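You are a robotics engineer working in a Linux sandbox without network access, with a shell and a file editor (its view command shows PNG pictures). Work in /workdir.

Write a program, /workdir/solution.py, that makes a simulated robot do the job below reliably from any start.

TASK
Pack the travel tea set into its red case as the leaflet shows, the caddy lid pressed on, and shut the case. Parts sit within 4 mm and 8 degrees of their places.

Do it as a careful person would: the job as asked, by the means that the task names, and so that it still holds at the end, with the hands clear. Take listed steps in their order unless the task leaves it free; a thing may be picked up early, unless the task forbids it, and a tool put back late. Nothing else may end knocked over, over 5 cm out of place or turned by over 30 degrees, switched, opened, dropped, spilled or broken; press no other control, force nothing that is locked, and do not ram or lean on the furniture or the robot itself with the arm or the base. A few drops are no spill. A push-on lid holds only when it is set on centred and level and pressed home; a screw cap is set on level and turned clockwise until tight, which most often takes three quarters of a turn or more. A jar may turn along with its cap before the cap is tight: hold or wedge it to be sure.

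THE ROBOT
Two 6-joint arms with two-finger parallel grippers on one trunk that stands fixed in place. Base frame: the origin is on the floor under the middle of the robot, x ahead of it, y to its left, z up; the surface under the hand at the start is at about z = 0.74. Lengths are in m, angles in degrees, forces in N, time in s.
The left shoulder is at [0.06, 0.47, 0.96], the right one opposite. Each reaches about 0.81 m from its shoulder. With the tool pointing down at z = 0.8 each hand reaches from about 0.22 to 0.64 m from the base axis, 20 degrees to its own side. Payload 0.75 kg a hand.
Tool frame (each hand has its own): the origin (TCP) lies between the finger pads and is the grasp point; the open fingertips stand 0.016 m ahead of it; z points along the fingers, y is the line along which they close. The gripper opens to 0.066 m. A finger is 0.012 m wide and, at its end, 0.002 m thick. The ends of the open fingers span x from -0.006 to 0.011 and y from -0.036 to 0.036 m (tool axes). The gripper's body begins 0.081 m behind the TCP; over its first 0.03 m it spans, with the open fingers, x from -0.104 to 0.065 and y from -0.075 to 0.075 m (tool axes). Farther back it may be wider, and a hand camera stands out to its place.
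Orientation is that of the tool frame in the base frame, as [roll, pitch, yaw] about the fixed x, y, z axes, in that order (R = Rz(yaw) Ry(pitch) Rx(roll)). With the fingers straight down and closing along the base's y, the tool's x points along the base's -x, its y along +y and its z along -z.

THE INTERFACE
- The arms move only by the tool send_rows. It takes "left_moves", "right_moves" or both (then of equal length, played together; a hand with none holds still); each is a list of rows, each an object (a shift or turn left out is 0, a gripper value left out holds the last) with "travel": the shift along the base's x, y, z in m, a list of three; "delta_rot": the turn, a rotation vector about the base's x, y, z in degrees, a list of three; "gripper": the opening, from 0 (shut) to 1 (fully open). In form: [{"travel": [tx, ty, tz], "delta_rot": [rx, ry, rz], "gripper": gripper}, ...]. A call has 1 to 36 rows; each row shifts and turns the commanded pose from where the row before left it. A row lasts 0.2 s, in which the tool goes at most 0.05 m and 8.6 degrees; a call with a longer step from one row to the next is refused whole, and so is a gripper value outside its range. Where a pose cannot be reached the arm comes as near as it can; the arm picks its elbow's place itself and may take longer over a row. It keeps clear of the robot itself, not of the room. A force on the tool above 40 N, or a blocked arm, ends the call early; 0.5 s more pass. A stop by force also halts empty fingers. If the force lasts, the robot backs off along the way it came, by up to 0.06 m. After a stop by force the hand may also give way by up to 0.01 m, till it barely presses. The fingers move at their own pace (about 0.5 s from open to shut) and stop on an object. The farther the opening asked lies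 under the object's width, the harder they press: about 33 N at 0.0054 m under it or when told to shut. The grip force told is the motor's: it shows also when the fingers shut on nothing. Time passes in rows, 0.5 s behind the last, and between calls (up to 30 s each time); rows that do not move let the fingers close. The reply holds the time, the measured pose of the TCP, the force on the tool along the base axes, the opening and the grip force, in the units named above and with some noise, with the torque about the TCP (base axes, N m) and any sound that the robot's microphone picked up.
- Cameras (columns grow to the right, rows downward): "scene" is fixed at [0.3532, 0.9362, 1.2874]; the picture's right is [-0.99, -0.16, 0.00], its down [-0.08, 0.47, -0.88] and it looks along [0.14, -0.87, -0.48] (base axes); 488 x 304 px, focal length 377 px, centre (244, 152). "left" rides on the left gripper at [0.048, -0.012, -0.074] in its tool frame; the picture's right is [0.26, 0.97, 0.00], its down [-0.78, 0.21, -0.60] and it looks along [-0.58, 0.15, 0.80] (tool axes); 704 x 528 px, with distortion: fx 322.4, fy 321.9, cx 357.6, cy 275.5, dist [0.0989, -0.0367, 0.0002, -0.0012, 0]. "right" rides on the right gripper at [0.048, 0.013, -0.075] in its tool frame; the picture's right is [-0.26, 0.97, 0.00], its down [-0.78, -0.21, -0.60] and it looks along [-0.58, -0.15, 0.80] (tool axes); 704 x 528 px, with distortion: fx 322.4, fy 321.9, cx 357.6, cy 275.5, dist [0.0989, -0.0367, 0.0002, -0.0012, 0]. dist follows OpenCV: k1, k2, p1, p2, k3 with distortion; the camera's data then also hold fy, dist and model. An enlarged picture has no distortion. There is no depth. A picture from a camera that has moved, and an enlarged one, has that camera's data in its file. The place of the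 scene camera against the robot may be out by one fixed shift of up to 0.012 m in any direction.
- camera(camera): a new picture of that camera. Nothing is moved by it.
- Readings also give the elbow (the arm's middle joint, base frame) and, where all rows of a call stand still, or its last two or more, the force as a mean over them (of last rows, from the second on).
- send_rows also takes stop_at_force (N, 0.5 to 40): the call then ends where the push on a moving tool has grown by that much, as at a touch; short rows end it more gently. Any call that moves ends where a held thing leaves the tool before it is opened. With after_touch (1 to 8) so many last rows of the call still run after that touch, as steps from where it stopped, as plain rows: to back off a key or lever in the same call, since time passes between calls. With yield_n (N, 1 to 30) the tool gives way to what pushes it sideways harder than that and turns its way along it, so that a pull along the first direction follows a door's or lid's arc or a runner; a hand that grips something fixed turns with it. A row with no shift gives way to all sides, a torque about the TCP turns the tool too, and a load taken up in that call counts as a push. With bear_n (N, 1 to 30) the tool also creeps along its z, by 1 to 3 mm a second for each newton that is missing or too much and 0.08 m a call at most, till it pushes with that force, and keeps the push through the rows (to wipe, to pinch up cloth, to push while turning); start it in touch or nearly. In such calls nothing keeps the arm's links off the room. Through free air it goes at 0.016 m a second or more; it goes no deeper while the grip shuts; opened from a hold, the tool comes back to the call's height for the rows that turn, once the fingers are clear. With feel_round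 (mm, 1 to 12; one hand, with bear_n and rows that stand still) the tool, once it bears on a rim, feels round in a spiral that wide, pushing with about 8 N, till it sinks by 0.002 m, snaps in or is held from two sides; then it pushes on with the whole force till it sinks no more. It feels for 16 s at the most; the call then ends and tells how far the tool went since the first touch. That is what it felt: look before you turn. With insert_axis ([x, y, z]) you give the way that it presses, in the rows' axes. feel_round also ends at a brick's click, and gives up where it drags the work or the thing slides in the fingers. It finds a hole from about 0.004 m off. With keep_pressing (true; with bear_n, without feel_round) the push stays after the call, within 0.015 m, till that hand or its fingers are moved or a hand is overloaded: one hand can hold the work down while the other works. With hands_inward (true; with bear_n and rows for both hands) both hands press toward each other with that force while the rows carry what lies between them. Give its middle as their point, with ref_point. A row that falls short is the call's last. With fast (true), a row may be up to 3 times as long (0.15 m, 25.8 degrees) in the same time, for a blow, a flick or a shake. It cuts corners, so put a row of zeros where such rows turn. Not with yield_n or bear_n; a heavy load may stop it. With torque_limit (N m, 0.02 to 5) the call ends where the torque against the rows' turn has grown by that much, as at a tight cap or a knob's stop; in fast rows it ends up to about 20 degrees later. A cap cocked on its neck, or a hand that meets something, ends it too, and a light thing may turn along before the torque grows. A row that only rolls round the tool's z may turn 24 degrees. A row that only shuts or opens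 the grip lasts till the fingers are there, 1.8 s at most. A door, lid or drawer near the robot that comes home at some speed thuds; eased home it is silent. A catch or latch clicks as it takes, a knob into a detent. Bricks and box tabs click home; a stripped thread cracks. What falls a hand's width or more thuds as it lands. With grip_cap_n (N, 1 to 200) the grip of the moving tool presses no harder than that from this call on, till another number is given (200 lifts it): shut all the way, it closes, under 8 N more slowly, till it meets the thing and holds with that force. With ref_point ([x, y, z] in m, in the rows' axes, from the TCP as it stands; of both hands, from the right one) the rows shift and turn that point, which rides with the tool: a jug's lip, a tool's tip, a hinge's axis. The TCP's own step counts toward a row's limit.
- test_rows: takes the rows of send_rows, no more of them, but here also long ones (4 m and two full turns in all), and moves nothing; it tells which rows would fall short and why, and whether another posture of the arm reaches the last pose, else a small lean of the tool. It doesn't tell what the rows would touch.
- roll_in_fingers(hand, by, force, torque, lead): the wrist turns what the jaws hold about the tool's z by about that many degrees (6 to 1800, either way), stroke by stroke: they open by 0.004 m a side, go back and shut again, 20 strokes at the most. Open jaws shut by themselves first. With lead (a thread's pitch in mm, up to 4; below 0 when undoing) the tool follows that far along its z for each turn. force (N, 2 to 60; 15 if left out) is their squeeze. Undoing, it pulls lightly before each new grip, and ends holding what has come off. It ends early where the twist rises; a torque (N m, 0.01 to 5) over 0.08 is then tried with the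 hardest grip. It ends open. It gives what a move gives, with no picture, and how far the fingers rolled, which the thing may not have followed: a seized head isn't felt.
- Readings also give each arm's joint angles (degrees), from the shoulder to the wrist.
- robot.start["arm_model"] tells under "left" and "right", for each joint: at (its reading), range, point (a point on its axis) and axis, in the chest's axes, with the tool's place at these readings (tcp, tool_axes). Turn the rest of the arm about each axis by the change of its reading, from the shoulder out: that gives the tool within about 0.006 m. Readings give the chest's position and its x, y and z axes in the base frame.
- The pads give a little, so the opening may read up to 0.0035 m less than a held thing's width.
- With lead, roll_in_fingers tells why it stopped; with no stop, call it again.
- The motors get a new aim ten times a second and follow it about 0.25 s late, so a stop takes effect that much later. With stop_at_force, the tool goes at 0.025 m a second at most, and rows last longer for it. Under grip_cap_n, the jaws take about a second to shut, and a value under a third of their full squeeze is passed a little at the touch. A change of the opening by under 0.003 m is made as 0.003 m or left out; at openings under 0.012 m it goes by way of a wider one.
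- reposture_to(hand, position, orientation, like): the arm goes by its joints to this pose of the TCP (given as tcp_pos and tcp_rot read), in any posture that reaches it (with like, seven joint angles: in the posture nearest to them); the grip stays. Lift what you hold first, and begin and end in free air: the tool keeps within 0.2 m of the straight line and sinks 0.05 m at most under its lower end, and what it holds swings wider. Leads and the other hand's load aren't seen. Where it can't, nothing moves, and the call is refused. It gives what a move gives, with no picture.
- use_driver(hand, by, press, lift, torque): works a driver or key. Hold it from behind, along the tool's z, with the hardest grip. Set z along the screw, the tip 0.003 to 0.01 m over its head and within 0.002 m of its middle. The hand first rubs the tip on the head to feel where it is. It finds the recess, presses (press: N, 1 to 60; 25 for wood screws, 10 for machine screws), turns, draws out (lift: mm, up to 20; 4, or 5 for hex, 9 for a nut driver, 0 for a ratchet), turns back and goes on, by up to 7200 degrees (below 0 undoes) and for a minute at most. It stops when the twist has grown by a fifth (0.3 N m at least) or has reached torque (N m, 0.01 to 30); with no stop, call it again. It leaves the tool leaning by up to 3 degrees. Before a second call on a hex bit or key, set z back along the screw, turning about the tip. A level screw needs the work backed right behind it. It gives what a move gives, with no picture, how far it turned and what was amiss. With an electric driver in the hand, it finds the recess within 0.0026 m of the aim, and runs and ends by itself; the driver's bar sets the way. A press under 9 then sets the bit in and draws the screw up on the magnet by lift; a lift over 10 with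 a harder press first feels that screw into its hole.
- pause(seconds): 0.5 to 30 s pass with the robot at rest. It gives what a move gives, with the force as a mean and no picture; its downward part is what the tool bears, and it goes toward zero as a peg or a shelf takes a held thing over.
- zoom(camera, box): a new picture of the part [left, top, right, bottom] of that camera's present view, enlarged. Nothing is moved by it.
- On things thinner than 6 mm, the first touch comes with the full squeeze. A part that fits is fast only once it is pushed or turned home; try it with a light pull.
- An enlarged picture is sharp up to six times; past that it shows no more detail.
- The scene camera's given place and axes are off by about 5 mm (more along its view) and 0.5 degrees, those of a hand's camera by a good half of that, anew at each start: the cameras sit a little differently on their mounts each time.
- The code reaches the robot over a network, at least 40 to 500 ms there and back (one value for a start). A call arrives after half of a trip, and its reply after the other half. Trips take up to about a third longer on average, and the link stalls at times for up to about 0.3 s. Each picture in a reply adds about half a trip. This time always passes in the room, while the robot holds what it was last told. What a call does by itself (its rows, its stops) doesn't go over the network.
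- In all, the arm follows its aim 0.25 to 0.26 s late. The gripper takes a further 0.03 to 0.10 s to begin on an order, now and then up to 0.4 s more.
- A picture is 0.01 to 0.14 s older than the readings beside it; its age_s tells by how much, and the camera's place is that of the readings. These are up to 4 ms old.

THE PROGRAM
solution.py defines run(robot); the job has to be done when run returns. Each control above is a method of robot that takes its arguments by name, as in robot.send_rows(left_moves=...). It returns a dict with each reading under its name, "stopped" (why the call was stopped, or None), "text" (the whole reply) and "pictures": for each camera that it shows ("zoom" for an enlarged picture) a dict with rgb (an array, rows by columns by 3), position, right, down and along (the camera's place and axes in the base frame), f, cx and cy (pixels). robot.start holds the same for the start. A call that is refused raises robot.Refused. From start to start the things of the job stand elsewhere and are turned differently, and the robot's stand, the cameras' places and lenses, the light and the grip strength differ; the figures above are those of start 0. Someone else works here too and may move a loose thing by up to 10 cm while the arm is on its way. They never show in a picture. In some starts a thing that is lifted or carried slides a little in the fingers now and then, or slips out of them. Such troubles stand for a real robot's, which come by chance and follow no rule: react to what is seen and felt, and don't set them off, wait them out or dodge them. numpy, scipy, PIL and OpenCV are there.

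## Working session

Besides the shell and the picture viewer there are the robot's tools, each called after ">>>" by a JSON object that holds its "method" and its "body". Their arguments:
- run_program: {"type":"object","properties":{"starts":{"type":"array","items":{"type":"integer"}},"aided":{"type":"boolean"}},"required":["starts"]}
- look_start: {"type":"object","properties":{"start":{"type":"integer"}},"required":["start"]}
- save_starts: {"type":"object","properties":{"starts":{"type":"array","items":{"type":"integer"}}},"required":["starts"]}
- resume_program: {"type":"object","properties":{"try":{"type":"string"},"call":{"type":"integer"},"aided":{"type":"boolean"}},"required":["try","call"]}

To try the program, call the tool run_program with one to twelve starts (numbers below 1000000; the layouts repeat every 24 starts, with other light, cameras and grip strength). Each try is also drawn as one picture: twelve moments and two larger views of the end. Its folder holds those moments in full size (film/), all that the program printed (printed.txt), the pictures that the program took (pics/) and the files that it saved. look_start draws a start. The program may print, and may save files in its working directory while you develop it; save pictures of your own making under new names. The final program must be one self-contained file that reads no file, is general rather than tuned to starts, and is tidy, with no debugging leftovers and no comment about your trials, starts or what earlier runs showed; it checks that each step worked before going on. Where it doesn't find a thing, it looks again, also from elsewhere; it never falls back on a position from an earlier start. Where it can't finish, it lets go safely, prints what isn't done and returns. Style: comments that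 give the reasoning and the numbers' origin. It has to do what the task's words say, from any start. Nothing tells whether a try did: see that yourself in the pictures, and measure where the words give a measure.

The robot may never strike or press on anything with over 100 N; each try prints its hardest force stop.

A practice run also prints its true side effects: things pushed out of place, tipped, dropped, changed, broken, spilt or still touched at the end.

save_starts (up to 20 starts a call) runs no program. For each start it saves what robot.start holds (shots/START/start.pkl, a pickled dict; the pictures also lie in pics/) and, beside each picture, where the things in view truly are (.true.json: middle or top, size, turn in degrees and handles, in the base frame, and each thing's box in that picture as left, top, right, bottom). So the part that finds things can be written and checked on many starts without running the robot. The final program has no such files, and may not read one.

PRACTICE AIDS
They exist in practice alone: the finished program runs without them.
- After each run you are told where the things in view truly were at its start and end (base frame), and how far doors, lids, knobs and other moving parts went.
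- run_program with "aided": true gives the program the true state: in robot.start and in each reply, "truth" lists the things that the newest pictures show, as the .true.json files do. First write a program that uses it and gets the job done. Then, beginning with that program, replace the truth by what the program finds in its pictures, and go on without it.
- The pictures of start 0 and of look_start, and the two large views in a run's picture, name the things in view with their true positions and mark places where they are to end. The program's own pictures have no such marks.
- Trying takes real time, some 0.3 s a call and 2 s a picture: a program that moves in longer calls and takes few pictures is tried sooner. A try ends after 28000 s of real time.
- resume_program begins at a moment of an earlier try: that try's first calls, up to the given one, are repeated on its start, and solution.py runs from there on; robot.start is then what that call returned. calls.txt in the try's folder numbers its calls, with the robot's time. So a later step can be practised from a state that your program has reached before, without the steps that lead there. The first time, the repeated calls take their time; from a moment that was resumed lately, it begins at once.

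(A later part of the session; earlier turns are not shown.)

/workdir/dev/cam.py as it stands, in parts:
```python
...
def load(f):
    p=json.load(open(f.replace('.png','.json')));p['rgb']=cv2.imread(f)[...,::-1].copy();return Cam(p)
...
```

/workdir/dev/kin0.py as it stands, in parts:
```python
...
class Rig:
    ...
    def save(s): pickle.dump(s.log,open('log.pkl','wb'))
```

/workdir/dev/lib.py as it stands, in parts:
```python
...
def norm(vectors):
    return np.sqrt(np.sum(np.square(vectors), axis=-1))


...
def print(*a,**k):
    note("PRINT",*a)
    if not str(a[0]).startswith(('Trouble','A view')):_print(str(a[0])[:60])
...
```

View /tmp/stop.png

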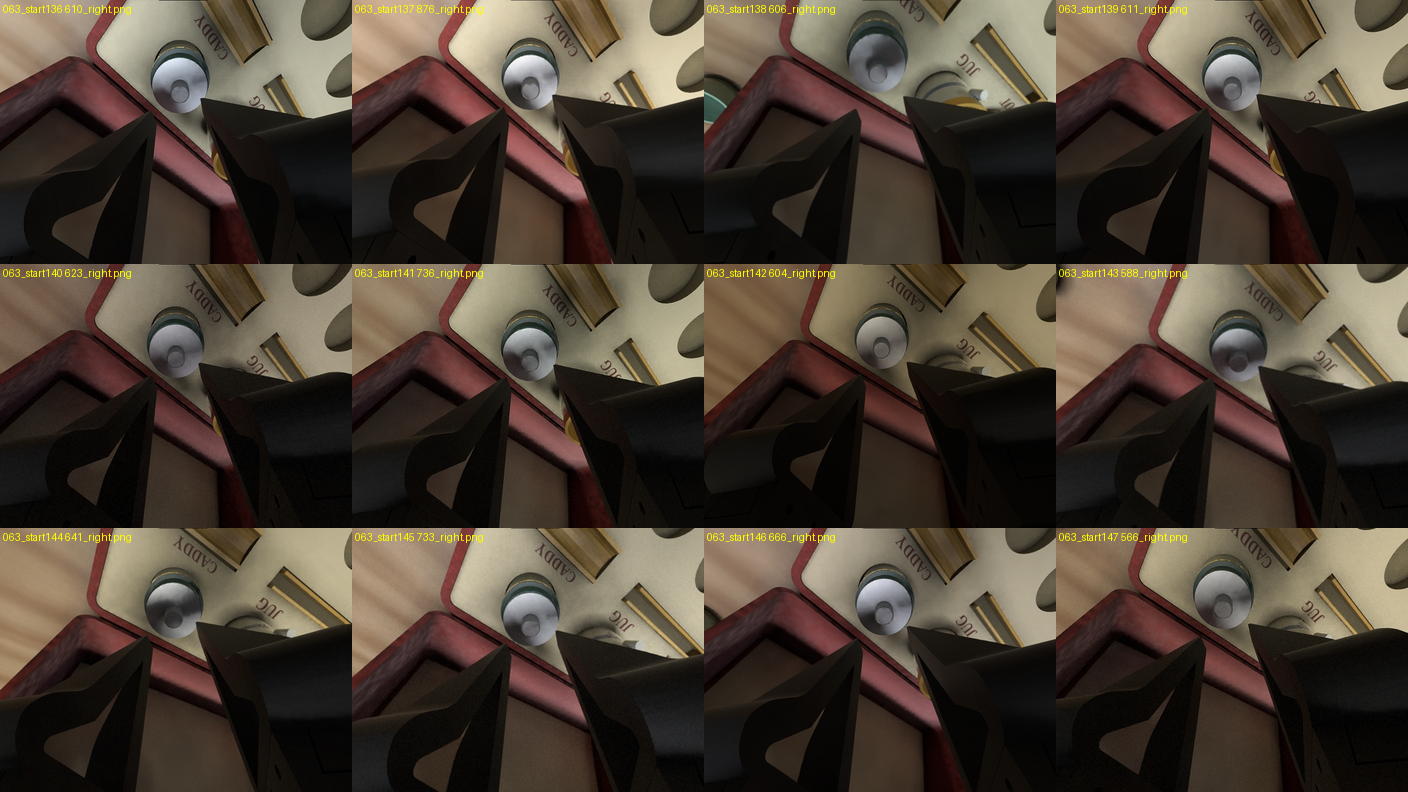

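View /tmp/last.png

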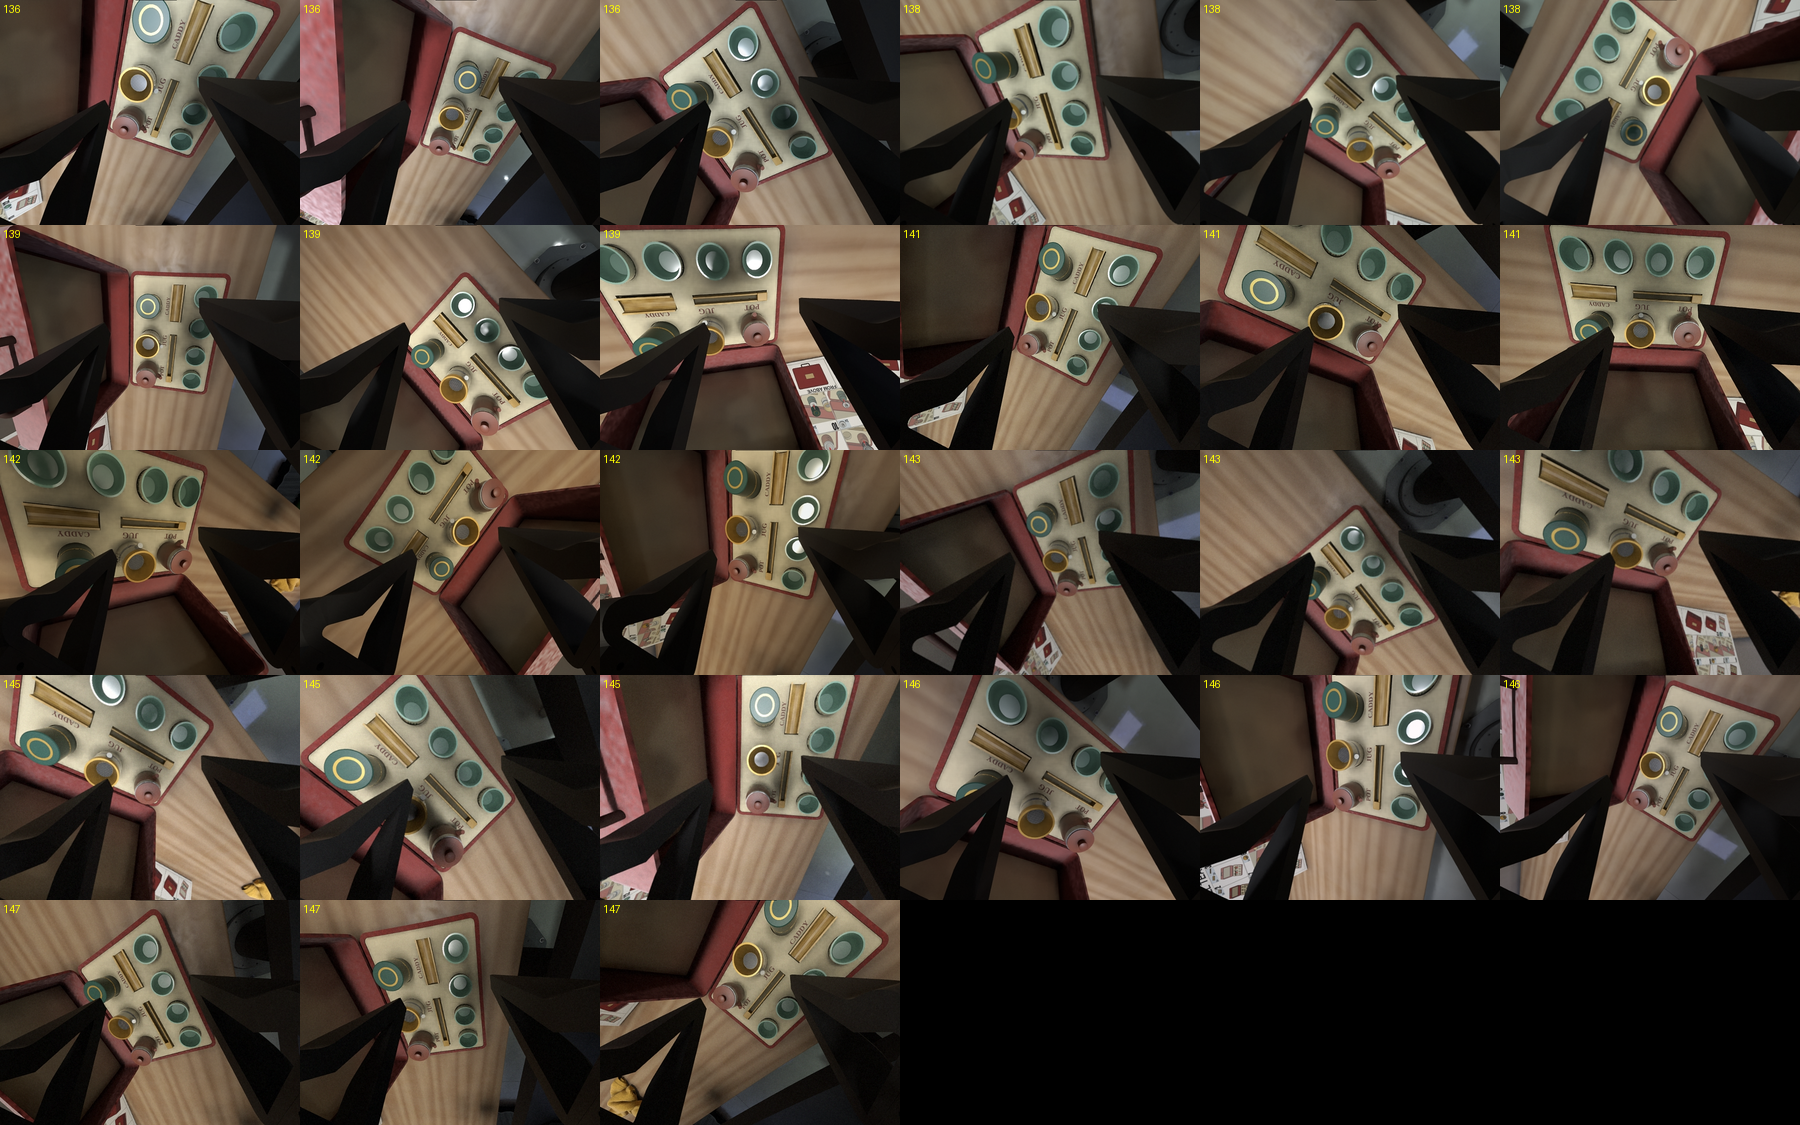

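```bash
cd /workdir && md5sum solution.py; head -3 runs/063_start138/calls.txt | cut -c1-250; for s in 138 142; do echo == $s; grep -n -i "stop" runs/063_start$s/calls.txt | cut -c1-250 | head -5; wc -l runs/063_start$s/calls.txt; done
```

```text
dbd2ec0f683a87cf98286fa178beb11f  solution.py
1 1.4 s send_rows
2 2.7 s send_rows
3 2.8 s camera
== 138
814 runs/063_start138/calls.txt
== 142
812 runs/063_start142/calls.txt
```

>>> {"method": "run_program", "body": {"starts": [148,149,150,151,152,153,154,155,156,157,158,159]}}

```text
start 148: the program ran to its end; ended at 1202 s after 804 calls; force stops 0; side effects: none; picture: runs/064_start148/film.png
truly, at the start (base frame, m): tea case middle [0.41, -0.06, 0.756], turned -90.0 degrees; clay teapot middle [0.435, -0.472, 0.769], turned -164.0 degrees; infuser basket middle [0.527, 0.176, 0.762], turned 121.0 degrees; teapot lid middle [0.581, -0.265, 0.752], turned 152.0 degrees; porcelain jug middle [0.263, 0.16, 0.774], turned 84.0 degrees; brass strainer middle [0.341, -0.269, 0.752], turned 79.0 degrees; small tea caddy middle [0.346, 0.151, 0.77], turned 91.0 degrees; caddy stopper middle [0.44, 0.141, 0.75], turned 148.0 degrees; small tea cup middle [0.315, 0.362, 0.758], turned -157.0 degrees; small tea cup middle [0.36, 0.246, 0.758], turned 20.0 degrees; small tea cup middle [0.423, -0.309, 0.758], turned -15.0 degrees; small tea cup middle [0.325, -0.462, 0.758], turned 95.0 degrees; bamboo tongs middle [0.448, 0.31, 0.748], turned -102.0 degrees; bamboo scoop middle [0.552, -0.426, 0.748], turned 40.0 degrees; caddy lid middle [0.292, -0.383, 0.756], turned -122.0 degrees; tea case lid middle [0.603, -0.06, 0.874], turned to 102.0 degrees (shut 0.0, open 102.0)
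truly, at the end (base frame, m): tea case middle [0.416, -0.055, 0.756], turned -89.0 degrees; clay teapot middle [0.465, 0.044, 0.783], turned -92.0 degrees; infuser basket middle [0.473, 0.045, 0.798], turned 103.0 degrees; teapot lid middle [0.473, 0.045, 0.826], turned 166.0 degrees; porcelain jug middle [0.469, -0.049, 0.787], turned -90.0 degrees; brass strainer middle [0.475, -0.049, 0.818], turned 54.0 degrees; small tea caddy middle [0.475, -0.138, 0.784], turned 104.0 degrees; small tea cup middle [0.35, 0.052, 0.772], turned 162.0 degrees; small tea cup middle [0.351, -0.021, 0.772], turned 0.0 degrees; small tea cup middle [0.353, -0.091, 0.772], turned 7.0 degrees; bamboo tongs middle [0.412, 0.002, 0.771], turned -89.0 degrees; bamboo scoop middle [0.41, -0.146, 0.771], turned 91.0 degrees; caddy lid middle [0.475, -0.138, 0.818], turned -86.0 degrees; tea case lid middle [0.413, -0.055, 0.829], turned to -0.0 degrees (shut 0.0, open 102.0)
truly, parts that move: tea case lid turns from 0 (shut) to 102 (open) degrees: 102 at the start, -0 to 102 on the way, -0 at the end
Trouble: the teapot is not where it was
The tea set is packed and the case is shut.

start 149: the program ran to its end; ended at 1593 s after 952 calls; force stops 2, the hardest at 46 N; side effects: none; picture: runs/064_start149/film.png
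truly, at the start (base frame, m): tea case middle [0.512, -0.039, 0.756], turned -86.0 degrees; clay teapot middle [0.283, -0.167, 0.769], turned -20.0 degrees; infuser basket middle [0.472, 0.274, 0.762], turned 38.0 degrees; teapot lid middle [0.331, -0.475, 0.752], turned 174.0 degrees; porcelain jug middle [0.368, 0.248, 0.774], turned 167.0 degrees; brass strainer middle [0.552, -0.479, 0.752], turned -153.0 degrees; small tea caddy middle [0.281, 0.232, 0.77], turned -31.0 degrees; caddy stopper middle [0.442, 0.46, 0.75], turned -5.0 degrees; small tea cup middle [0.569, 0.481, 0.758], turned -65.0 degrees; small tea cup middle [0.339, 0.105, 0.758], turned 164.0 degrees; small tea cup middle [0.697, -0.209, 0.758], turned -165.0 degrees; small tea cup middle [0.395, -0.328, 0.758], turned -99.0 degrees; bamboo tongs middle [0.477, 0.374, 0.748], turned 5.0 degrees; bamboo scoop middle [0.298, -0.294, 0.748], turned -67.0 degrees; caddy lid middle [0.512, -0.289, 0.756], turned 6.0 degrees; leaflet middle [0.758, 0.375, 0.873], turned -101.0 degrees
truly, at the end (base frame, m): tea case middle [0.377, 0.005, 0.756], turned -82.0 degrees; clay teapot middle [0.415, 0.109, 0.783], turned -82.0 degrees; infuser basket middle [0.422, 0.111, 0.798], turned -92.0 degrees; teapot lid middle [0.422, 0.111, 0.826], turned 36.0 degrees; porcelain jug middle [0.428, 0.018, 0.787], turned -83.0 degrees; brass strainer middle [0.433, 0.019, 0.818], turned -100.0 degrees; small tea caddy middle [0.446, -0.071, 0.784], turned 17.0 degrees; small tea cup middle [0.299, 0.104, 0.772], turned -122.0 degrees; small tea cup middle [0.31, 0.032, 0.772], turned 151.0 degrees; small tea cup middle [0.327, -0.11, 0.772], turned -78.0 degrees; bamboo tongs middle [0.366, 0.062, 0.771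], turned -83.0 degrees; bamboo scoop middle [0.387, -0.085, 0.771], turned 98.0 degrees; caddy lid middle [0.446, -0.071, 0.818], turned 33.0 degrees
truly, parts that move: tea case lid turns from 0 (shut) to 102 (open) degrees: 102 at the start, -0 to 102 on the way, -0 at the end
Trouble: the left arm: stopped in row 4 (left hand): the force on the tool passed its limit at 46 N (the readings are from after the stop); the commanded pose is now the measured one
Trouble: the left arm: stopped in row 3 (left hand): the force on the tool passed its limit at 43 N (the readings are from after the stop); the commanded pose is now the measured one
Trouble: the basket is not where it was
Trouble: the jug is not where it was
The tea set is packed and the case is shut.

start 150: the program ran to its end; ended at 1507 s after 926 calls; force stops 0; side effects: none; picture: runs/064_start150/film.png
truly, at the start (base frame, m): tea case middle [0.463, -0.005, 0.756], turned -88.0 degrees; clay teapot middle [0.321, -0.262, 0.769], turned -26.0 degrees; infuser basket middle [0.587, 0.215, 0.762], turned 69.0 degrees; teapot lid middle [0.4, -0.428, 0.752], turned -125.0 degrees; porcelain jug middle [0.325, 0.301, 0.774], turned -171.0 degrees; brass strainer middle [0.49, -0.259, 0.752], turned -82.0 degrees; small tea caddy middle [0.334, 0.205, 0.77], turned -80.0 degrees; caddy stopper middle [0.347, 0.391, 0.75], turned 150.0 degrees; small tea cup middle [0.473, 0.215, 0.758], turned -114.0 degrees; small tea cup middle [0.447, 0.298, 0.758], turned 59.0 degrees; small tea cup middle [0.53, -0.337, 0.758], turned -167.0 degrees; small tea cup middle [0.307, -0.372, 0.758], turned 149.0 degrees; bamboo tongs middle [0.606, 0.288, 0.748], turned 175.0 degrees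; bamboo scoop middle [0.73, -0.309, 0.748], turned 71.0 degrees; caddy lid middle [0.627, -0.241, 0.756], turned 72.0 degrees; tea case lid middle [0.656, 0.003, 0.874], turned to 102.0 degrees (shut 0.0, open 102.0)
truly, at the end (base frame, m): tea case middle [0.462, -0.009, 0.756], turned -87.0 degrees; clay teapot middle [0.509, 0.092, 0.783], turned -87.0 degrees; infuser basket middle [0.516, 0.093, 0.798], turned 57.0 degrees; teapot lid middle [0.517, 0.093, 0.826], turned 139.0 degrees; porcelain jug middle [0.515, -0.001, 0.787], turned -88.0 degrees; brass strainer middle [0.52, -0.001, 0.818], turned -27.0 degrees; small tea caddy middle [0.525, -0.09, 0.784], turned -146.0 degrees; small tea cup middle [0.396, 0.024, 0.772], turned -135.0 degrees; small tea cup middle [0.394, 0.096, 0.772], turned 31.0 degrees; small tea cup middle [0.401, -0.05, 0.772], turned -130.0 degrees; bamboo tongs middle [0.457, 0.049, 0.771], turned -87.0 degrees; bamboo scoop middle [0.465, -0.1, 0.771], turned 93.0 degrees; caddy lid middle [0.525, -0.09, 0.818], turned 84.0 degrees
truly, parts that move: tea case lid turns from 0 (shut) to 102 (open) degrees: 102 at the start, -0 to 102 on the way, -0 at the end
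Trouble: the tongs has slid to the fingertips
Trouble: the teapot lid is not where it was
Trouble: the right arm: stopped in row 9 (right hand): the held thing left the tool; the commanded pose is now the measured one
The tea set is packed and the case is shut.

start 151: the program ran to its end; ended at 1485 s after 883 calls; force stops 0; side effects: none; picture: runs/064_start151/film.png
truly, at the start (base frame, m): tea case middle [0.476, -0.021, 0.756], turned -95.0 degrees; clay teapot middle [0.369, -0.31, 0.769], turned 157.0 degrees; infuser basket middle [0.444, 0.328, 0.762], turned 101.0 degrees; teapot lid middle [0.428, -0.547, 0.752], turned 20.0 degrees; porcelain jug middle [0.403, 0.214, 0.774], turned -110.0 degrees; brass strainer middle [0.578, -0.436, 0.752], turned -165.0 degrees; small tea caddy middle [0.305, 0.113, 0.77], turned 75.0 degrees; caddy stopper middle [0.519, 0.387, 0.75], turned 104.0 degrees; small tea cup middle [0.533, 0.198, 0.758], turned -10.0 degrees; small tea cup middle [0.326, 0.443, 0.758], turned 175.0 degrees; small tea cup middle [0.618, -0.234, 0.758], turned 98.0 degrees; small tea cup middle [0.526, -0.279, 0.758], turned 73.0 degrees; bamboo tongs middle [0.626, 0.309, 0.748], turned -139.0 degrees; bamboo scoop middle [0.372, -0.419, 0.748], turned -92.0 degrees; caddy lid middle [0.721, -0.285, 0.756], turned -178.0 degrees; tea case lid middle [0.669, -0.037, 0.874], turned to 102.0 degrees (shut 0.0, open 102.0)
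truly, at the end (base frame, m): tea case middle [0.47, -0.026, 0.756], turned -87.0 degrees; clay teapot middle [0.517, 0.074, 0.783], turned -92.0 degrees; infuser basket middle [0.526, 0.074, 0.798], turned 134.0 degrees; teapot lid middle [0.527, 0.074, 0.826], turned 178.0 degrees; porcelain jug middle [0.524, -0.018, 0.787], turned -88.0 degrees; brass strainer middle [0.528, -0.018, 0.818], turned -146.0 degrees; small tea caddy middle [0.532, -0.107, 0.784], turned 55.0 degrees; small tea cup middle [0.405, 0.008, 0.772], turned -7.0 degrees; small tea cup middle [0.402, 0.08, 0.772], turned 171.0 degrees; small tea cup middle [0.412, -0.137, 0.772], turned 90.0 degrees; bamboo tongs middle [0.465, 0.031, 0.771], turned -88.0 degrees; bamboo scoop middle [0.473, -0.117, 0.771], turned -87.0 degrees; caddy lid middle [0.532, -0.107, 0.818], turned -175.0 degrees
truly, parts that move: tea case lid turns from 0 (shut) to 102 (open) degrees: 102 at the start, -0 to 102 on the way, -0 at the end
Trouble: the right arm: stopped in row 9 (right hand): the held thing left the tool; the commanded pose is now the measured one
Trouble: the handle is not in the fingers
Trouble: the handle is not in the fingers
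Trouble: the handle is not in the fingers
Trouble: the handle is not in the fingers
Trouble: the handle is not in the fingers
Trouble: the handle is not in the fingers
Not done, as no way on was found. The case is not shut. Not packed: nothing

start 152: the program ran to its end; ended at 1225 s after 872 calls; force stops 0; side effects: none; picture: runs/064_start152/film.png
truly, at the start (base frame, m): tea case middle [0.448, -0.129, 0.756], turned -74.0 degrees; clay teapot middle [0.372, -0.426, 0.769], turned 101.0 degrees; infuser basket middle [0.583, 0.288, 0.762], turned -93.0 degrees; teapot lid middle [0.526, -0.374, 0.752], turned 102.0 degrees; porcelain jug middle [0.4, 0.344, 0.774], turned -114.0 degrees; small tea caddy middle [0.352, 0.136, 0.77], turned 108.0 degrees; caddy stopper middle [0.369, 0.247, 0.75], turned 78.0 degrees; small tea cup middle [0.446, 0.147, 0.758], turned 155.0 degrees; small tea cup middle [0.607, 0.385, 0.758], turned 22.0 degrees; small tea cup middle [0.529, -0.51, 0.758], turned 19.0 degrees; small tea cup middle [0.526, -0.592, 0.758], turned -4.0 degrees; bamboo tongs middle [0.595, 0.151, 0.748], turned 72.0 degrees; bamboo scoop middle [0.752, -0.302, 0.748], turned 80.0 degrees; caddy lid middle [0.345, -0.519, 0.756], turned -165.0 degrees; tea case lid middle [0.634, -0.076, 0.874], turned to 102.0 degrees (shut 0.0, open 102.0)
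truly, at the end (base frame, m): tea case middle [0.444, -0.131, 0.756], turned -74.0 degrees; clay teapot middle [0.466, -0.022, 0.783], turned -74.0 degrees; infuser basket middle [0.472, -0.02, 0.798], turned -126.0 degrees; teapot lid middle [0.473, -0.019, 0.826], turned 143.0 degrees; porcelain jug middle [0.493, -0.112, 0.787], turned -70.0 degrees; brass strainer middle [0.496, -0.104, 0.825], turned -3.0 degrees; small tea caddy middle [0.524, -0.194, 0.784], turned 108.0 degrees; small tea cup middle [0.371, -0.113, 0.772], turned 93.0 degrees; small tea cup middle [0.351, -0.045, 0.772], turned -36.0 degrees; small tea cup middle [0.391, -0.182, 0.772], turned 65.0 degrees; small tea cup middle [0.411, -0.252, 0.772], turned 41.0 degrees; bamboo tongs middle [0.425, -0.076, 0.771], turned -74.0 degrees; bamboo scoop middle [0.464, -0.219, 0.771], turned 107.0 degrees; caddy lid middle [0.524, -0.194, 0.818], turned 162.0 degrees; tea case lid middle [0.441, -0.131, 0.829], turned to -0.0 degrees (shut 0.0, open 102.0)
truly, parts that move: tea case lid turns from 0 (shut) to 102 (open) degrees: 102 at the start, -0 to 102 on the way, -0 at the end
The tea set is packed and the case is shut.

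start 153: the program ran to its end; ended at 1232 s after 841 calls; force stops 0; side effects: none; picture: runs/064_start153/film.png
truly, at the start (base frame, m): tea case middle [0.428, -0.062, 0.756], turned -88.0 degrees; clay teapot middle [0.314, -0.326, 0.769], turned -32.0 degrees; infuser basket middle [0.535, 0.142, 0.762], turned -2.0 degrees; teapot lid middle [0.346, -0.591, 0.752], turned -105.0 degrees; porcelain jug middle [0.298, 0.36, 0.774], turned -100.0 degrees; brass strainer middle [0.408, -0.297, 0.752], turned -7.0 degrees; small tea caddy middle [0.384, 0.251, 0.77], turned 32.0 degrees; caddy stopper middle [0.302, 0.241, 0.75], turned -9.0 degrees; small tea cup middle [0.422, 0.164, 0.758], turned 3.0 degrees; small tea cup middle [0.478, 0.386, 0.758], turned 0.0 degrees; small tea cup middle [0.575, -0.306, 0.758], turned 99.0 degrees; small tea cup middle [0.306, -0.454, 0.758], turned -121.0 degrees; bamboo tongs middle [0.579, 0.291, 0.748], turned 77.0 degrees; bamboo scoop middle [0.428, -0.402, 0.748], turned 71.0 degrees; caddy lid middle [0.512, -0.43, 0.756], turned 108.0 degrees; tea case lid middle [0.622, -0.056, 0.874], turned to 102.0 degrees (shut 0.0, open 102.0)
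truly, at the end (base frame, m): tea case middle [0.416, -0.058, 0.756], turned -90.0 degrees; clay teapot middle [0.466, 0.04, 0.783], turned -88.0 degrees; infuser basket middle [0.474, 0.041, 0.798], turned 56.0 degrees; teapot lid middle [0.475, 0.042, 0.826], turned 32.0 degrees; porcelain jug middle [0.469, -0.053, 0.787], turned -86.0 degrees; brass strainer middle [0.475, -0.053, 0.818], turned -33.0 degrees; small tea caddy middle [0.474, -0.141, 0.784], turned -58.0 degrees; small tea cup middle [0.351, -0.022, 0.772], turned -18.0 degrees; small tea cup middle [0.351, 0.049, 0.772], turned -48.0 degrees; small tea cup middle [0.352, -0.096, 0.772], turned 127.0 degrees; small tea cup middle [0.353, -0.167, 0.772], turned -82.0 degrees; bamboo tongs middle [0.412, 0.001, 0.771], turned -90.0 degrees; bamboo scoop middle [0.414, -0.149, 0.771], turned 90.0 degrees; caddy lid middle [0.474, -0.141, 0.818], turned 138.0 degrees; tea case lid middle [0.413, -0.058, 0.829], turned to -0.0 degrees (shut 0.0, open 102.0)
truly, parts that move: tea case lid turns from 0 (shut) to 102 (open) degrees: 102 at the start, -0 to 102 on the way, -0 at the end
The tea set is packed and the case is shut.

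start 154: the program ran to its end; ended at 1455 s after 866 calls; force stops 0; side effects: none; picture: runs/064_start154/film.png
truly, at the start (base frame, m): tea case middle [0.46, -0.11, 0.756], turned -90.0 degrees; clay teapot middle [0.334, -0.614, 0.769], turned 100.0 degrees; infuser basket middle [0.476, 0.128, 0.762], turned -157.0 degrees; teapot lid middle [0.342, -0.36, 0.752], turned 107.0 degrees; porcelain jug middle [0.359, 0.3, 0.774], turned 6.0 degrees; brass strainer middle [0.674, -0.421, 0.752], turned -5.0 degrees; small tea caddy middle [0.383, 0.114, 0.77], turned -179.0 degrees; caddy stopper middle [0.42, 0.21, 0.75], turned 178.0 degrees; small tea cup middle [0.62, 0.103, 0.758], turned -116.0 degrees; small tea cup middle [0.492, 0.304, 0.758], turned -101.0 degrees; small tea cup middle [0.471, -0.346, 0.758], turned -72.0 degrees; small tea cup middle [0.361, -0.497, 0.758], turned -67.0 degrees; bamboo tongs middle [0.635, 0.297, 0.748], turned 117.0 degrees; bamboo scoop middle [0.449, -0.522, 0.748], turned -50.0 degrees; caddy lid middle [0.562, -0.463, 0.756], turned 53.0 degrees; tea case lid middle [0.653, -0.11, 0.874], turned to 102.0 degrees (shut 0.0, open 102.0)
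truly, at the end (base frame, m): tea case middle [0.455, -0.109, 0.756], turned -90.0 degrees; clay teapot middle [0.505, -0.01, 0.783], turned -89.0 degrees; infuser basket middle [0.512, -0.009, 0.798], turned -143.0 degrees; teapot lid middle [0.512, -0.008, 0.826], turned 69.0 degrees; porcelain jug middle [0.508, -0.101, 0.787], turned -89.0 degrees; brass strainer middle [0.514, -0.101, 0.818], turned 30.0 degrees; small tea caddy middle [0.514, -0.192, 0.784], turned -166.0 degrees; small tea cup middle [0.39, -0.072, 0.772], turned -136.0 degrees; small tea cup middle [0.39, 0.0, 0.772], turned 169.0 degrees; small tea cup middle [0.39, -0.146, 0.772], turned -53.0 degrees; bamboo tongs middle [0.451, -0.052, 0.771], turned -90.0 degrees; bamboo scoop middle [0.452, -0.2, 0.771], turned 91.0 degrees; caddy lid middle [0.514, -0.192, 0.818], turned 83.0 degrees; tea case lid middle [0.452, -0.109, 0.829], turned to -0.0 degrees (shut 0.0, open 102.0)
truly, parts that move: tea case lid turns from 0 (shut) to 102 (open) degrees: 102 at the start, -0 to 102 on the way, -0 at the end
Trouble: the cup 1 is not where it was
The tea set is packed and the case is shut.

start 155: the program ran to its end; ended at 1306 s after 859 calls; force stops 0; side effects: none; picture: runs/064_start155/film.png
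truly, at the start (base frame, m): tea case middle [0.388, -0.052, 0.756], turned -89.0 degrees; clay teapot middle [0.376, -0.281, 0.769], turned -57.0 degrees; infuser basket middle [0.435, 0.394, 0.762], turned -95.0 degrees; teapot lid middle [0.673, -0.367, 0.752], turned -179.0 degrees; porcelain jug middle [0.32, 0.269, 0.774], turned -89.0 degrees; brass strainer middle [0.391, -0.445, 0.752], turned 7.0 degrees; small tea caddy middle [0.543, 0.313, 0.77], turned -87.0 degrees; caddy stopper middle [0.425, 0.269, 0.75], turned -141.0 degrees; small tea cup middle [0.469, 0.169, 0.758], turned 78.0 degrees; small tea cup middle [0.336, 0.166, 0.758], turned -37.0 degrees; small tea cup middle [0.281, -0.413, 0.758], turned 62.0 degrees; small tea cup middle [0.469, -0.259, 0.758], turned 4.0 degrees; bamboo tongs middle [0.587, 0.14, 0.748], turned 153.0 degrees; bamboo scoop middle [0.546, -0.35, 0.748], turned 34.0 degrees; caddy lid middle [0.337, -0.53, 0.756], turned 90.0 degrees; tea case lid middle [0.581, -0.049, 0.874], turned to 102.0 degrees (shut 0.0, open 102.0)
truly, at the end (base frame, m): tea case middle [0.387, -0.051, 0.756], turned -89.0 degrees; clay teapot middle [0.436, 0.048, 0.783], turned -88.0 degrees; infuser basket middle [0.444, 0.049, 0.798], turned -132.0 degrees; teapot lid middle [0.444, 0.05, 0.826], turned -132.0 degrees; porcelain jug middle [0.439, -0.044, 0.787], turned -89.0 degrees; brass strainer middle [0.445, -0.043, 0.818], turned 44.0 degrees; small tea caddy middle [0.447, -0.132, 0.784], turned -124.0 degrees; small tea cup middle [0.321, 0.055, 0.772], turned 29.0 degrees; small tea cup middle [0.322, -0.016, 0.772], turned -49.0 degrees; small tea cup middle [0.324, -0.16, 0.772], turned 93.0 degrees; small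 tea cup middle [0.323, -0.088, 0.772], turned 53.0 degrees; bamboo tongs middle [0.382, 0.008, 0.771], turned -89.0 degrees; bamboo scoop middle [0.384, -0.142, 0.771], turned 91.0 degrees; caddy lid middle [0.447, -0.132, 0.818], turned 150.0 degrees; tea case lid middle [0.384, -0.051, 0.829], turned to -0.0 degrees (shut 0.0, open 102.0)
truly, parts that move: tea case lid turns from 0 (shut) to 102 (open) degrees: 102 at the start, -0 to 102 on the way, -0 at the end
Trouble: the scoop is not where it was
The tea set is packed and the case is shut.

start 156: the program ran to its end; ended at 1258 s after 846 calls; force stops 0; side effects: none; picture: runs/064_start156/film.png
truly, at the start (base frame, m): tea case middle [0.383, -0.067, 0.756], turned -90.0 degrees; clay teapot middle [0.318, -0.365, 0.769], turned 175.0 degrees; infuser basket middle [0.522, 0.446, 0.762], turned 148.0 degrees; teapot lid middle [0.305, -0.275, 0.752], turned -19.0 degrees; porcelain jug middle [0.298, 0.368, 0.774], turned 131.0 degrees; brass strainer middle [0.534, -0.373, 0.752], turned 35.0 degrees; small tea caddy middle [0.479, 0.173, 0.77], turned 114.0 degrees; caddy stopper middle [0.443, 0.327, 0.75], turned -149.0 degrees; small tea cup middle [0.296, 0.161, 0.758], turned 17.0 degrees; small tea cup middle [0.334, 0.241, 0.758], turned -112.0 degrees; small tea cup middle [0.5, -0.505, 0.758], turned -28.0 degrees; bamboo tongs middle [0.6, 0.211, 0.748], turned 93.0 degrees; bamboo scoop middle [0.362, -0.48, 0.748], turned 54.0 degrees; caddy lid middle [0.326, -0.575, 0.756], turned 35.0 degrees; tea case lid middle [0.576, -0.068, 0.874], turned to 102.0 degrees (shut 0.0, open 102.0); leaflet middle [0.774, 0.36, 0.873], turned -81.0 degrees
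truly, at the end (base frame, m): tea case middle [0.379, -0.067, 0.756], turned -91.0 degrees; clay teapot middle [0.433, 0.03, 0.783], turned -93.0 degrees; infuser basket middle [0.44, 0.031, 0.798], turned 98.0 degrees; teapot lid middle [0.441, 0.03, 0.826], turned 53.0 degrees; porcelain jug middle [0.432, -0.063, 0.787], turned -92.0 degrees; brass strainer middle [0.438, -0.064, 0.818], turned 66.0 degrees; small tea caddy middle [0.436, -0.152, 0.784], turned 34.0 degrees; small tea cup middle [0.316, -0.03, 0.772], turned 11.0 degrees; small tea cup middle [0.318, 0.044, 0.772], turned -139.0 degrees; small tea cup middle [0.313, -0.173, 0.772], turned 26.0 degrees; bamboo tongs middle [0.377, -0.01, 0.771], turned -91.0 degrees; bamboo scoop middle [0.373, -0.158, 0.771], turned 89.0 degrees; caddy lid middle [0.436, -0.152, 0.818], turned 109.0 degrees; tea case lid middle [0.377, -0.067, 0.829], turned to -0.0 degrees (shut 0.0, open 102.0)
truly, parts that move: tea case lid turns from 0 (shut) to 102 (open) degrees: 102 at the start, -0 to 102 on the way, -0 at the end
Trouble: the caddy is not where it was
Trouble: the caddy is not where it was
The tea set is packed and the case is shut.

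start 157: the program ran to its end; ended at 1650 s after 1143 calls; force stops 0; side effects: none; picture: runs/064_start157/film.png
truly, at the start (base frame, m): tea case middle [0.389, -0.061, 0.756], turned -94.0 degrees; clay teapot middle [0.326, -0.353, 0.769], turned 148.0 degrees; infuser basket middle [0.506, 0.214, 0.762], turned 77.0 degrees; teapot lid middle [0.45, -0.302, 0.752], turned -77.0 degrees; porcelain jug middle [0.297, 0.258, 0.774], turned -143.0 degrees; small tea caddy middle [0.535, 0.312, 0.77], turned -85.0 degrees; caddy stopper middle [0.407, 0.426, 0.75], turned -147.0 degrees; small tea cup middle [0.404, 0.219, 0.758], turned 63.0 degrees; small tea cup middle [0.291, 0.166, 0.758], turned 174.0 degrees; small tea cup middle [0.516, -0.402, 0.758], turned -163.0 degrees; small tea cup middle [0.397, -0.454, 0.758], turned 176.0 degrees; bamboo tongs middle [0.597, 0.258, 0.748], turned 89.0 degrees; bamboo scoop middle [0.545, -0.543, 0.748], turned 99.0 degrees; caddy lid middle [0.305, -0.471, 0.756], turned 179.0 degrees; tea case lid middle [0.582, -0.075, 0.874], turned to 102.0 degrees (shut 0.0, open 102.0)
truly, at the end (base frame, m): tea case middle [0.378, -0.007, 0.756], turned -78.0 degrees; clay teapot middle [0.407, 0.099, 0.783], turned -77.0 degrees; infuser basket middle [0.412, 0.102, 0.798], turned 55.0 degrees; teapot lid middle [0.412, 0.102, 0.826], turned 10.0 degrees; porcelain jug middle [0.427, 0.01, 0.787], turned -78.0 degrees; brass strainer middle [0.432, 0.011, 0.818], turned -107.0 degrees; small tea caddy middle [0.453, -0.077, 0.784], turned -87.0 degrees; small tea cup middle [0.307, 0.015, 0.772], turned 57.0 degrees; small tea cup middle [0.292, 0.086, 0.772], turned 165.0 degrees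; small tea cup middle [0.323, -0.055, 0.772], turned -117.0 degrees; small tea cup middle [0.338, -0.127, 0.772], turned -133.0 degrees; bamboo tongs middle [0.361, 0.049, 0.771], turned -78.0 degrees; bamboo scoop middle [0.395, -0.096, 0.771], turned -78.0 degrees; caddy lid middle [0.453, -0.077, 0.818], turned -46.0 degrees; leaflet middle [0.742, 0.381, 0.873], turned -85.0 degrees
truly, parts that move: tea case lid turns from 0 (shut) to 102 (open) degrees: 102 at the start, -0 to 102 on the way, -0 at the end
Trouble: the tongs has slid to the fingertips
Trouble: the tongs is not where it was
Trouble: the tongs is not where it was
Trouble: the tongs is not where it was
Trouble: the tongs is not where it was
Trouble: the tongs is not where it was
The tea set is packed and the case is shut.

start 158: the program ran to its end; ended at 1422 s after 1004 calls; force stops 0; side effects: none; picture: runs/064_start158/film.png
truly, at the start (base frame, m): tea case middle [0.632, -0.089, 0.756], turned 179.0 degrees; clay teapot middle [0.335, -0.151, 0.769], turned 45.0 degrees; infuser basket middle [0.481, 0.126, 0.762], turned -59.0 degrees; teapot lid middle [0.293, -0.55, 0.752], turned 13.0 degrees; porcelain jug middle [0.319, 0.338, 0.774], turned -168.0 degrees; brass strainer middle [0.618, -0.384, 0.752], turned -70.0 degrees; small tea caddy middle [0.364, 0.064, 0.77], turned -131.0 degrees; caddy stopper middle [0.43, 0.445, 0.75], turned 7.0 degrees; small tea cup middle [0.284, 0.166, 0.758], turned 139.0 degrees; small tea cup middle [0.314, -0.026, 0.758], turned -86.0 degrees; small tea cup middle [0.445, -0.293, 0.758], turned -58.0 degrees; small tea cup middle [0.334, -0.463, 0.758], turned -151.0 degrees; bamboo tongs middle [0.556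, 0.267, 0.748], turned -109.0 degrees; bamboo scoop middle [0.382, -0.563, 0.748], turned -101.0 degrees; caddy lid middle [0.426, -0.377, 0.756], turned 120.0 degrees; tea case lid middle [0.627, -0.283, 0.874], turned to 102.0 degrees (shut 0.0, open 102.0)
truly, at the end (base frame, m): tea case middle [0.428, -0.056, 0.756], turned -103.0 degrees; clay teapot middle [0.5, 0.028, 0.783], turned -104.0 degrees; infuser basket middle [0.507, 0.027, 0.798], turned -31.0 degrees; teapot lid middle [0.507, 0.028, 0.826], turned -75.0 degrees; porcelain jug middle [0.481, -0.062, 0.787], turned -103.0 degrees; brass strainer middle [0.486, -0.062, 0.818], turned -26.0 degrees; small tea caddy middle [0.465, -0.151, 0.784], turned -173.0 degrees; small tea cup middle [0.374, -0.005, 0.772], turned 136.0 degrees; small tea cup middle [0.391, 0.064, 0.772], turned -76.0 degrees; small tea cup middle [0.358, -0.076, 0.772], turned 38.0 degrees; bamboo tongs middle [0.438, 0.001, 0.771], turned -103.0 degrees; bamboo scoop middle [0.404, -0.144, 0.771], turned 76.0 degrees; caddy lid middle [0.465, -0.151, 0.818], turned 148.0 degrees; tea case lid middle [0.426, -0.055, 0.829], turned to -0.0 degrees (shut 0.0, open 102.0)
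truly, parts that move: tea case lid turns from 0 (shut) to 102 (open) degrees: 102 at the start, 0 to 102 on the way, -0 at the end
The tea set is packed and the case is shut.

start 159: the program ran to its end; ended at 1718 s after 1001 calls; force stops 0; side effects: none; picture: runs/064_start159/film.png
truly, at the start (base frame, m): tea case middle [0.504, -0.048, 0.756], turned 94.0 degrees; clay teapot middle [0.29, -0.391, 0.769], turned -92.0 degrees; infuser basket middle [0.576, 0.382, 0.762], turned -84.0 degrees; porcelain jug middle [0.322, 0.373, 0.774], turned 149.0 degrees; brass strainer middle [0.587, -0.282, 0.752], turned 61.0 degrees; small tea caddy middle [0.412, 0.337, 0.77], turned 10.0 degrees; caddy stopper middle [0.484, 0.298, 0.75], turned 158.0 degrees; small tea cup middle [0.355, 0.219, 0.758], turned 151.0 degrees; small tea cup middle [0.501, 0.408, 0.758], turned 80.0 degrees; small tea cup middle [0.563, -0.391, 0.758], turned -30.0 degrees; small tea cup middle [0.376, -0.536, 0.758], turned 155.0 degrees; bamboo tongs middle [0.604, 0.201, 0.748], turned 102.0 degrees; bamboo scoop middle [0.475, -0.479, 0.748], turned 82.0 degrees; caddy lid middle [0.275, -0.54, 0.756], turned 54.0 degrees; tea case lid middle [0.311, -0.063, 0.874], turned to 102.0 degrees (shut 0.0, open 102.0)
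truly, at the end (base frame, m): tea case middle [0.38, -0.039, 0.756], turned -103.0 degrees; clay teapot middle [0.452, 0.045, 0.783], turned -103.0 degrees; infuser basket middle [0.46, 0.044, 0.798], turned -84.0 degrees; teapot lid middle [0.46, 0.045, 0.826], turned -111.0 degrees; porcelain jug middle [0.434, -0.044, 0.787], turned -102.0 degrees; brass strainer middle [0.44, -0.045, 0.818], turned 18.0 degrees; small tea caddy middle [0.419, -0.133, 0.784], turned 74.0 degrees; small tea cup middle [0.326, 0.009, 0.772], turned 128.0 degrees; small tea cup middle [0.341, 0.081, 0.772], turned 33.0 degrees; small tea cup middle [0.311, -0.06, 0.772], turned 23.0 degrees; bamboo tongs middle [0.389, 0.018, 0.771], turned -102.0 degrees; bamboo scoop middle [0.358, -0.126, 0.771], turned 77.0 degrees; caddy lid middle [0.419, -0.133, 0.818], turned -9.0 degrees; tea case lid middle [0.378, -0.039, 0.829], turned to -0.0 degrees (shut 0.0, open 102.0)
truly, parts that move: tea case lid turns from 0 (shut) to 102 (open) degrees: 102 at the start, -0 to 102 on the way, -0 at the end
Trouble: the left arm: stopped in row 6 (left hand): the held thing left the tool; the commanded pose is now the measured one
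Trouble: the left arm: stopped in row 5 (left hand): the held thing left the tool; the commanded pose is now the measured one
The tea set is packed and the case is shut.
```

```bash
cd /workdir; cat > /tmp/mt.py <<'EOF'
import sys,glob,re
from PIL import Image,ImageDraw
d,cols,sc=sys.argv[1],int(sys.argv[2]),float(sys.argv[3])
fs=sorted(glob.glob(f'/workdir/runs/{d}/pics/*.png'),key=lambda p:int(re.search(r'/(\d+)_[a-z]+\.png',p).group(1)))
num=lambda p:int(re.search(r'/(\d+)_[a-z]+\.png',p).group(1))
sel=[]
for a in sys.argv[4:]:
    lo,_,hi=a.partition('-');sel+=[p for p in fs if int(lo)<=num(p)<=int(hi or lo)]
W,H=int(704*sc),int(528*sc)
m=Image.new('RGB',(cols*W,(len(sel)+cols-1)//cols*H))
for k,p in enumerate(sel):
    m.paste(Image.open(p).convert('RGB').point(lambda v:int(255*(v/255)**.7)).resize((W,H),Image.LANCZOS),(k%cols*W,k//cols*H));ImageDraw.Draw(m).text((k%cols*W+3,k//cols*H+3),p.split('/')[-1][:-4],fill='yellow')
m.save('/tmp/m.png');print(len(sel),m.size)
EOF
cp /tmp/mt.py dev/mt.py; python3 - <<'EOF'
import glob,json,re,numpy as np
fs=sorted(glob.glob('/workdir/runs/064_start152/pics/*.json'),key=lambda p:int(re.search(r'/(\d+)_',p).group(1)))
for p in fs:
    j=json.load(open(p));v=np.array([.496,-.11,.82])-j['position'];r=np.linalg.norm(v)
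    if r<.2 and v@j['along']/r>.85:print(p.split('/')[-1][:-5],round(r,3),end='; ')
print(fs[-4:])
EOF
```

```text
527_right 0.13; 722_right 0.171; 485_right 0.13; 660_right 0.173; 265_right 0.175; 186_left 0.2; 783_left 0.189; 489_right 0.191; 546_right 0.17; 463_right 0.121; 235_right 0.181; 507_right 0.124; 566_right 0.188; 150_left 0.183; ['/workdir/runs/064_start152/pics/501_right.json', '/workdir/runs/064_start152/pics/134_left.json', '/workdir/runs/064_start152/pics/816_right.json', '/workdir/runs/064_start152/pics/544_right.json']
```

```bash
cd /workdir && ls runs/064_start152/pics/*.png | sed 's/.*\///; s/.png//' | sort -n | tr '\n' ' '; python3 dev/mt.py 064_start152 4 0.6 460-530
```

```text
000_left 000_right 000_scene 003_right 007_right 010_right 012_right 015_right 017_right 020_right 022_right 025_right 027_right 030_right 031_left 035_left 038_left 040_left 043_left 045_left 048_left 050_left 053_left 055_left 058_left 061_left 063_left 066_left 068_left 070_left 073_left 075_left 078_left 080_right 083_right 085_right 087_right 090_right 092_right 095_right 098_left 107_left 111_left 116_left 132_left 134_left 144_left 147_left 150_left 181_left 184_left 186_left 190_right 199_right 202_right 205_right 219_right 221_right 230_right 233_right 235_right 261_right 263_right 265_right 267_right 277_right 280_right 284_right 308_right 310_right 312_right 314_left 323_left 326_left 330_left 371_left 373_right 383_right 386_right 389_right 411_right 413_left 422_left 425_left 430_left 444_left 448_right 458_right 461_right 463_right 485_right 487_right 489_right 491_right 501_right 504_right 507_right 527_right 529_right 540_right 544_right 546_right 566_right 569_left 580_left 583_left 586_left 601_left 605_right 614_right 617_right 619_right 637_right 660_right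 662_right 672_right 675_right 679_right 705_right 722_right 725_left 734_left 737_left 740_left 765_left 768_left 778_left 781_left 783_left 805_left 807_right 816_right 820_right 823_right 842_right 844_right 853_right 856_right 859_right 879_right 881_right 883_right 885_right 11 (1688, 948)
```

View /tmp/m.png

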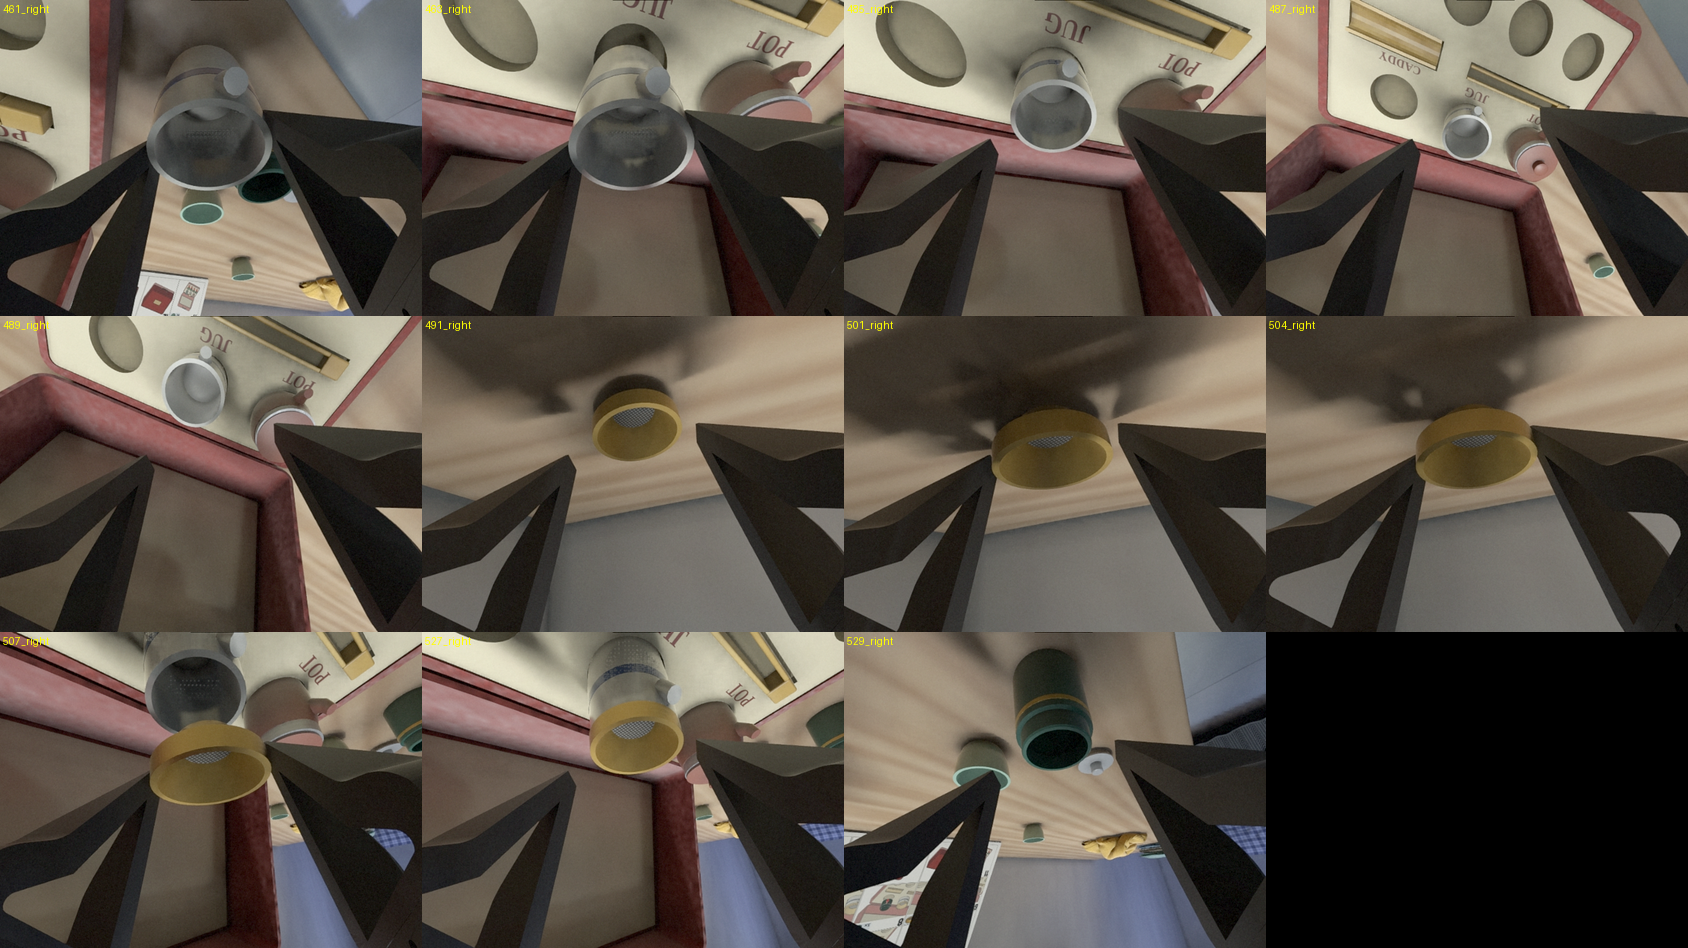

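```bash
cd /workdir && python3 dev/mt.py 064_start152 4 0.6 546 566 619 637 660 679 722 783 805 842 879-885
```

```text
14 (1688, 1264)
```

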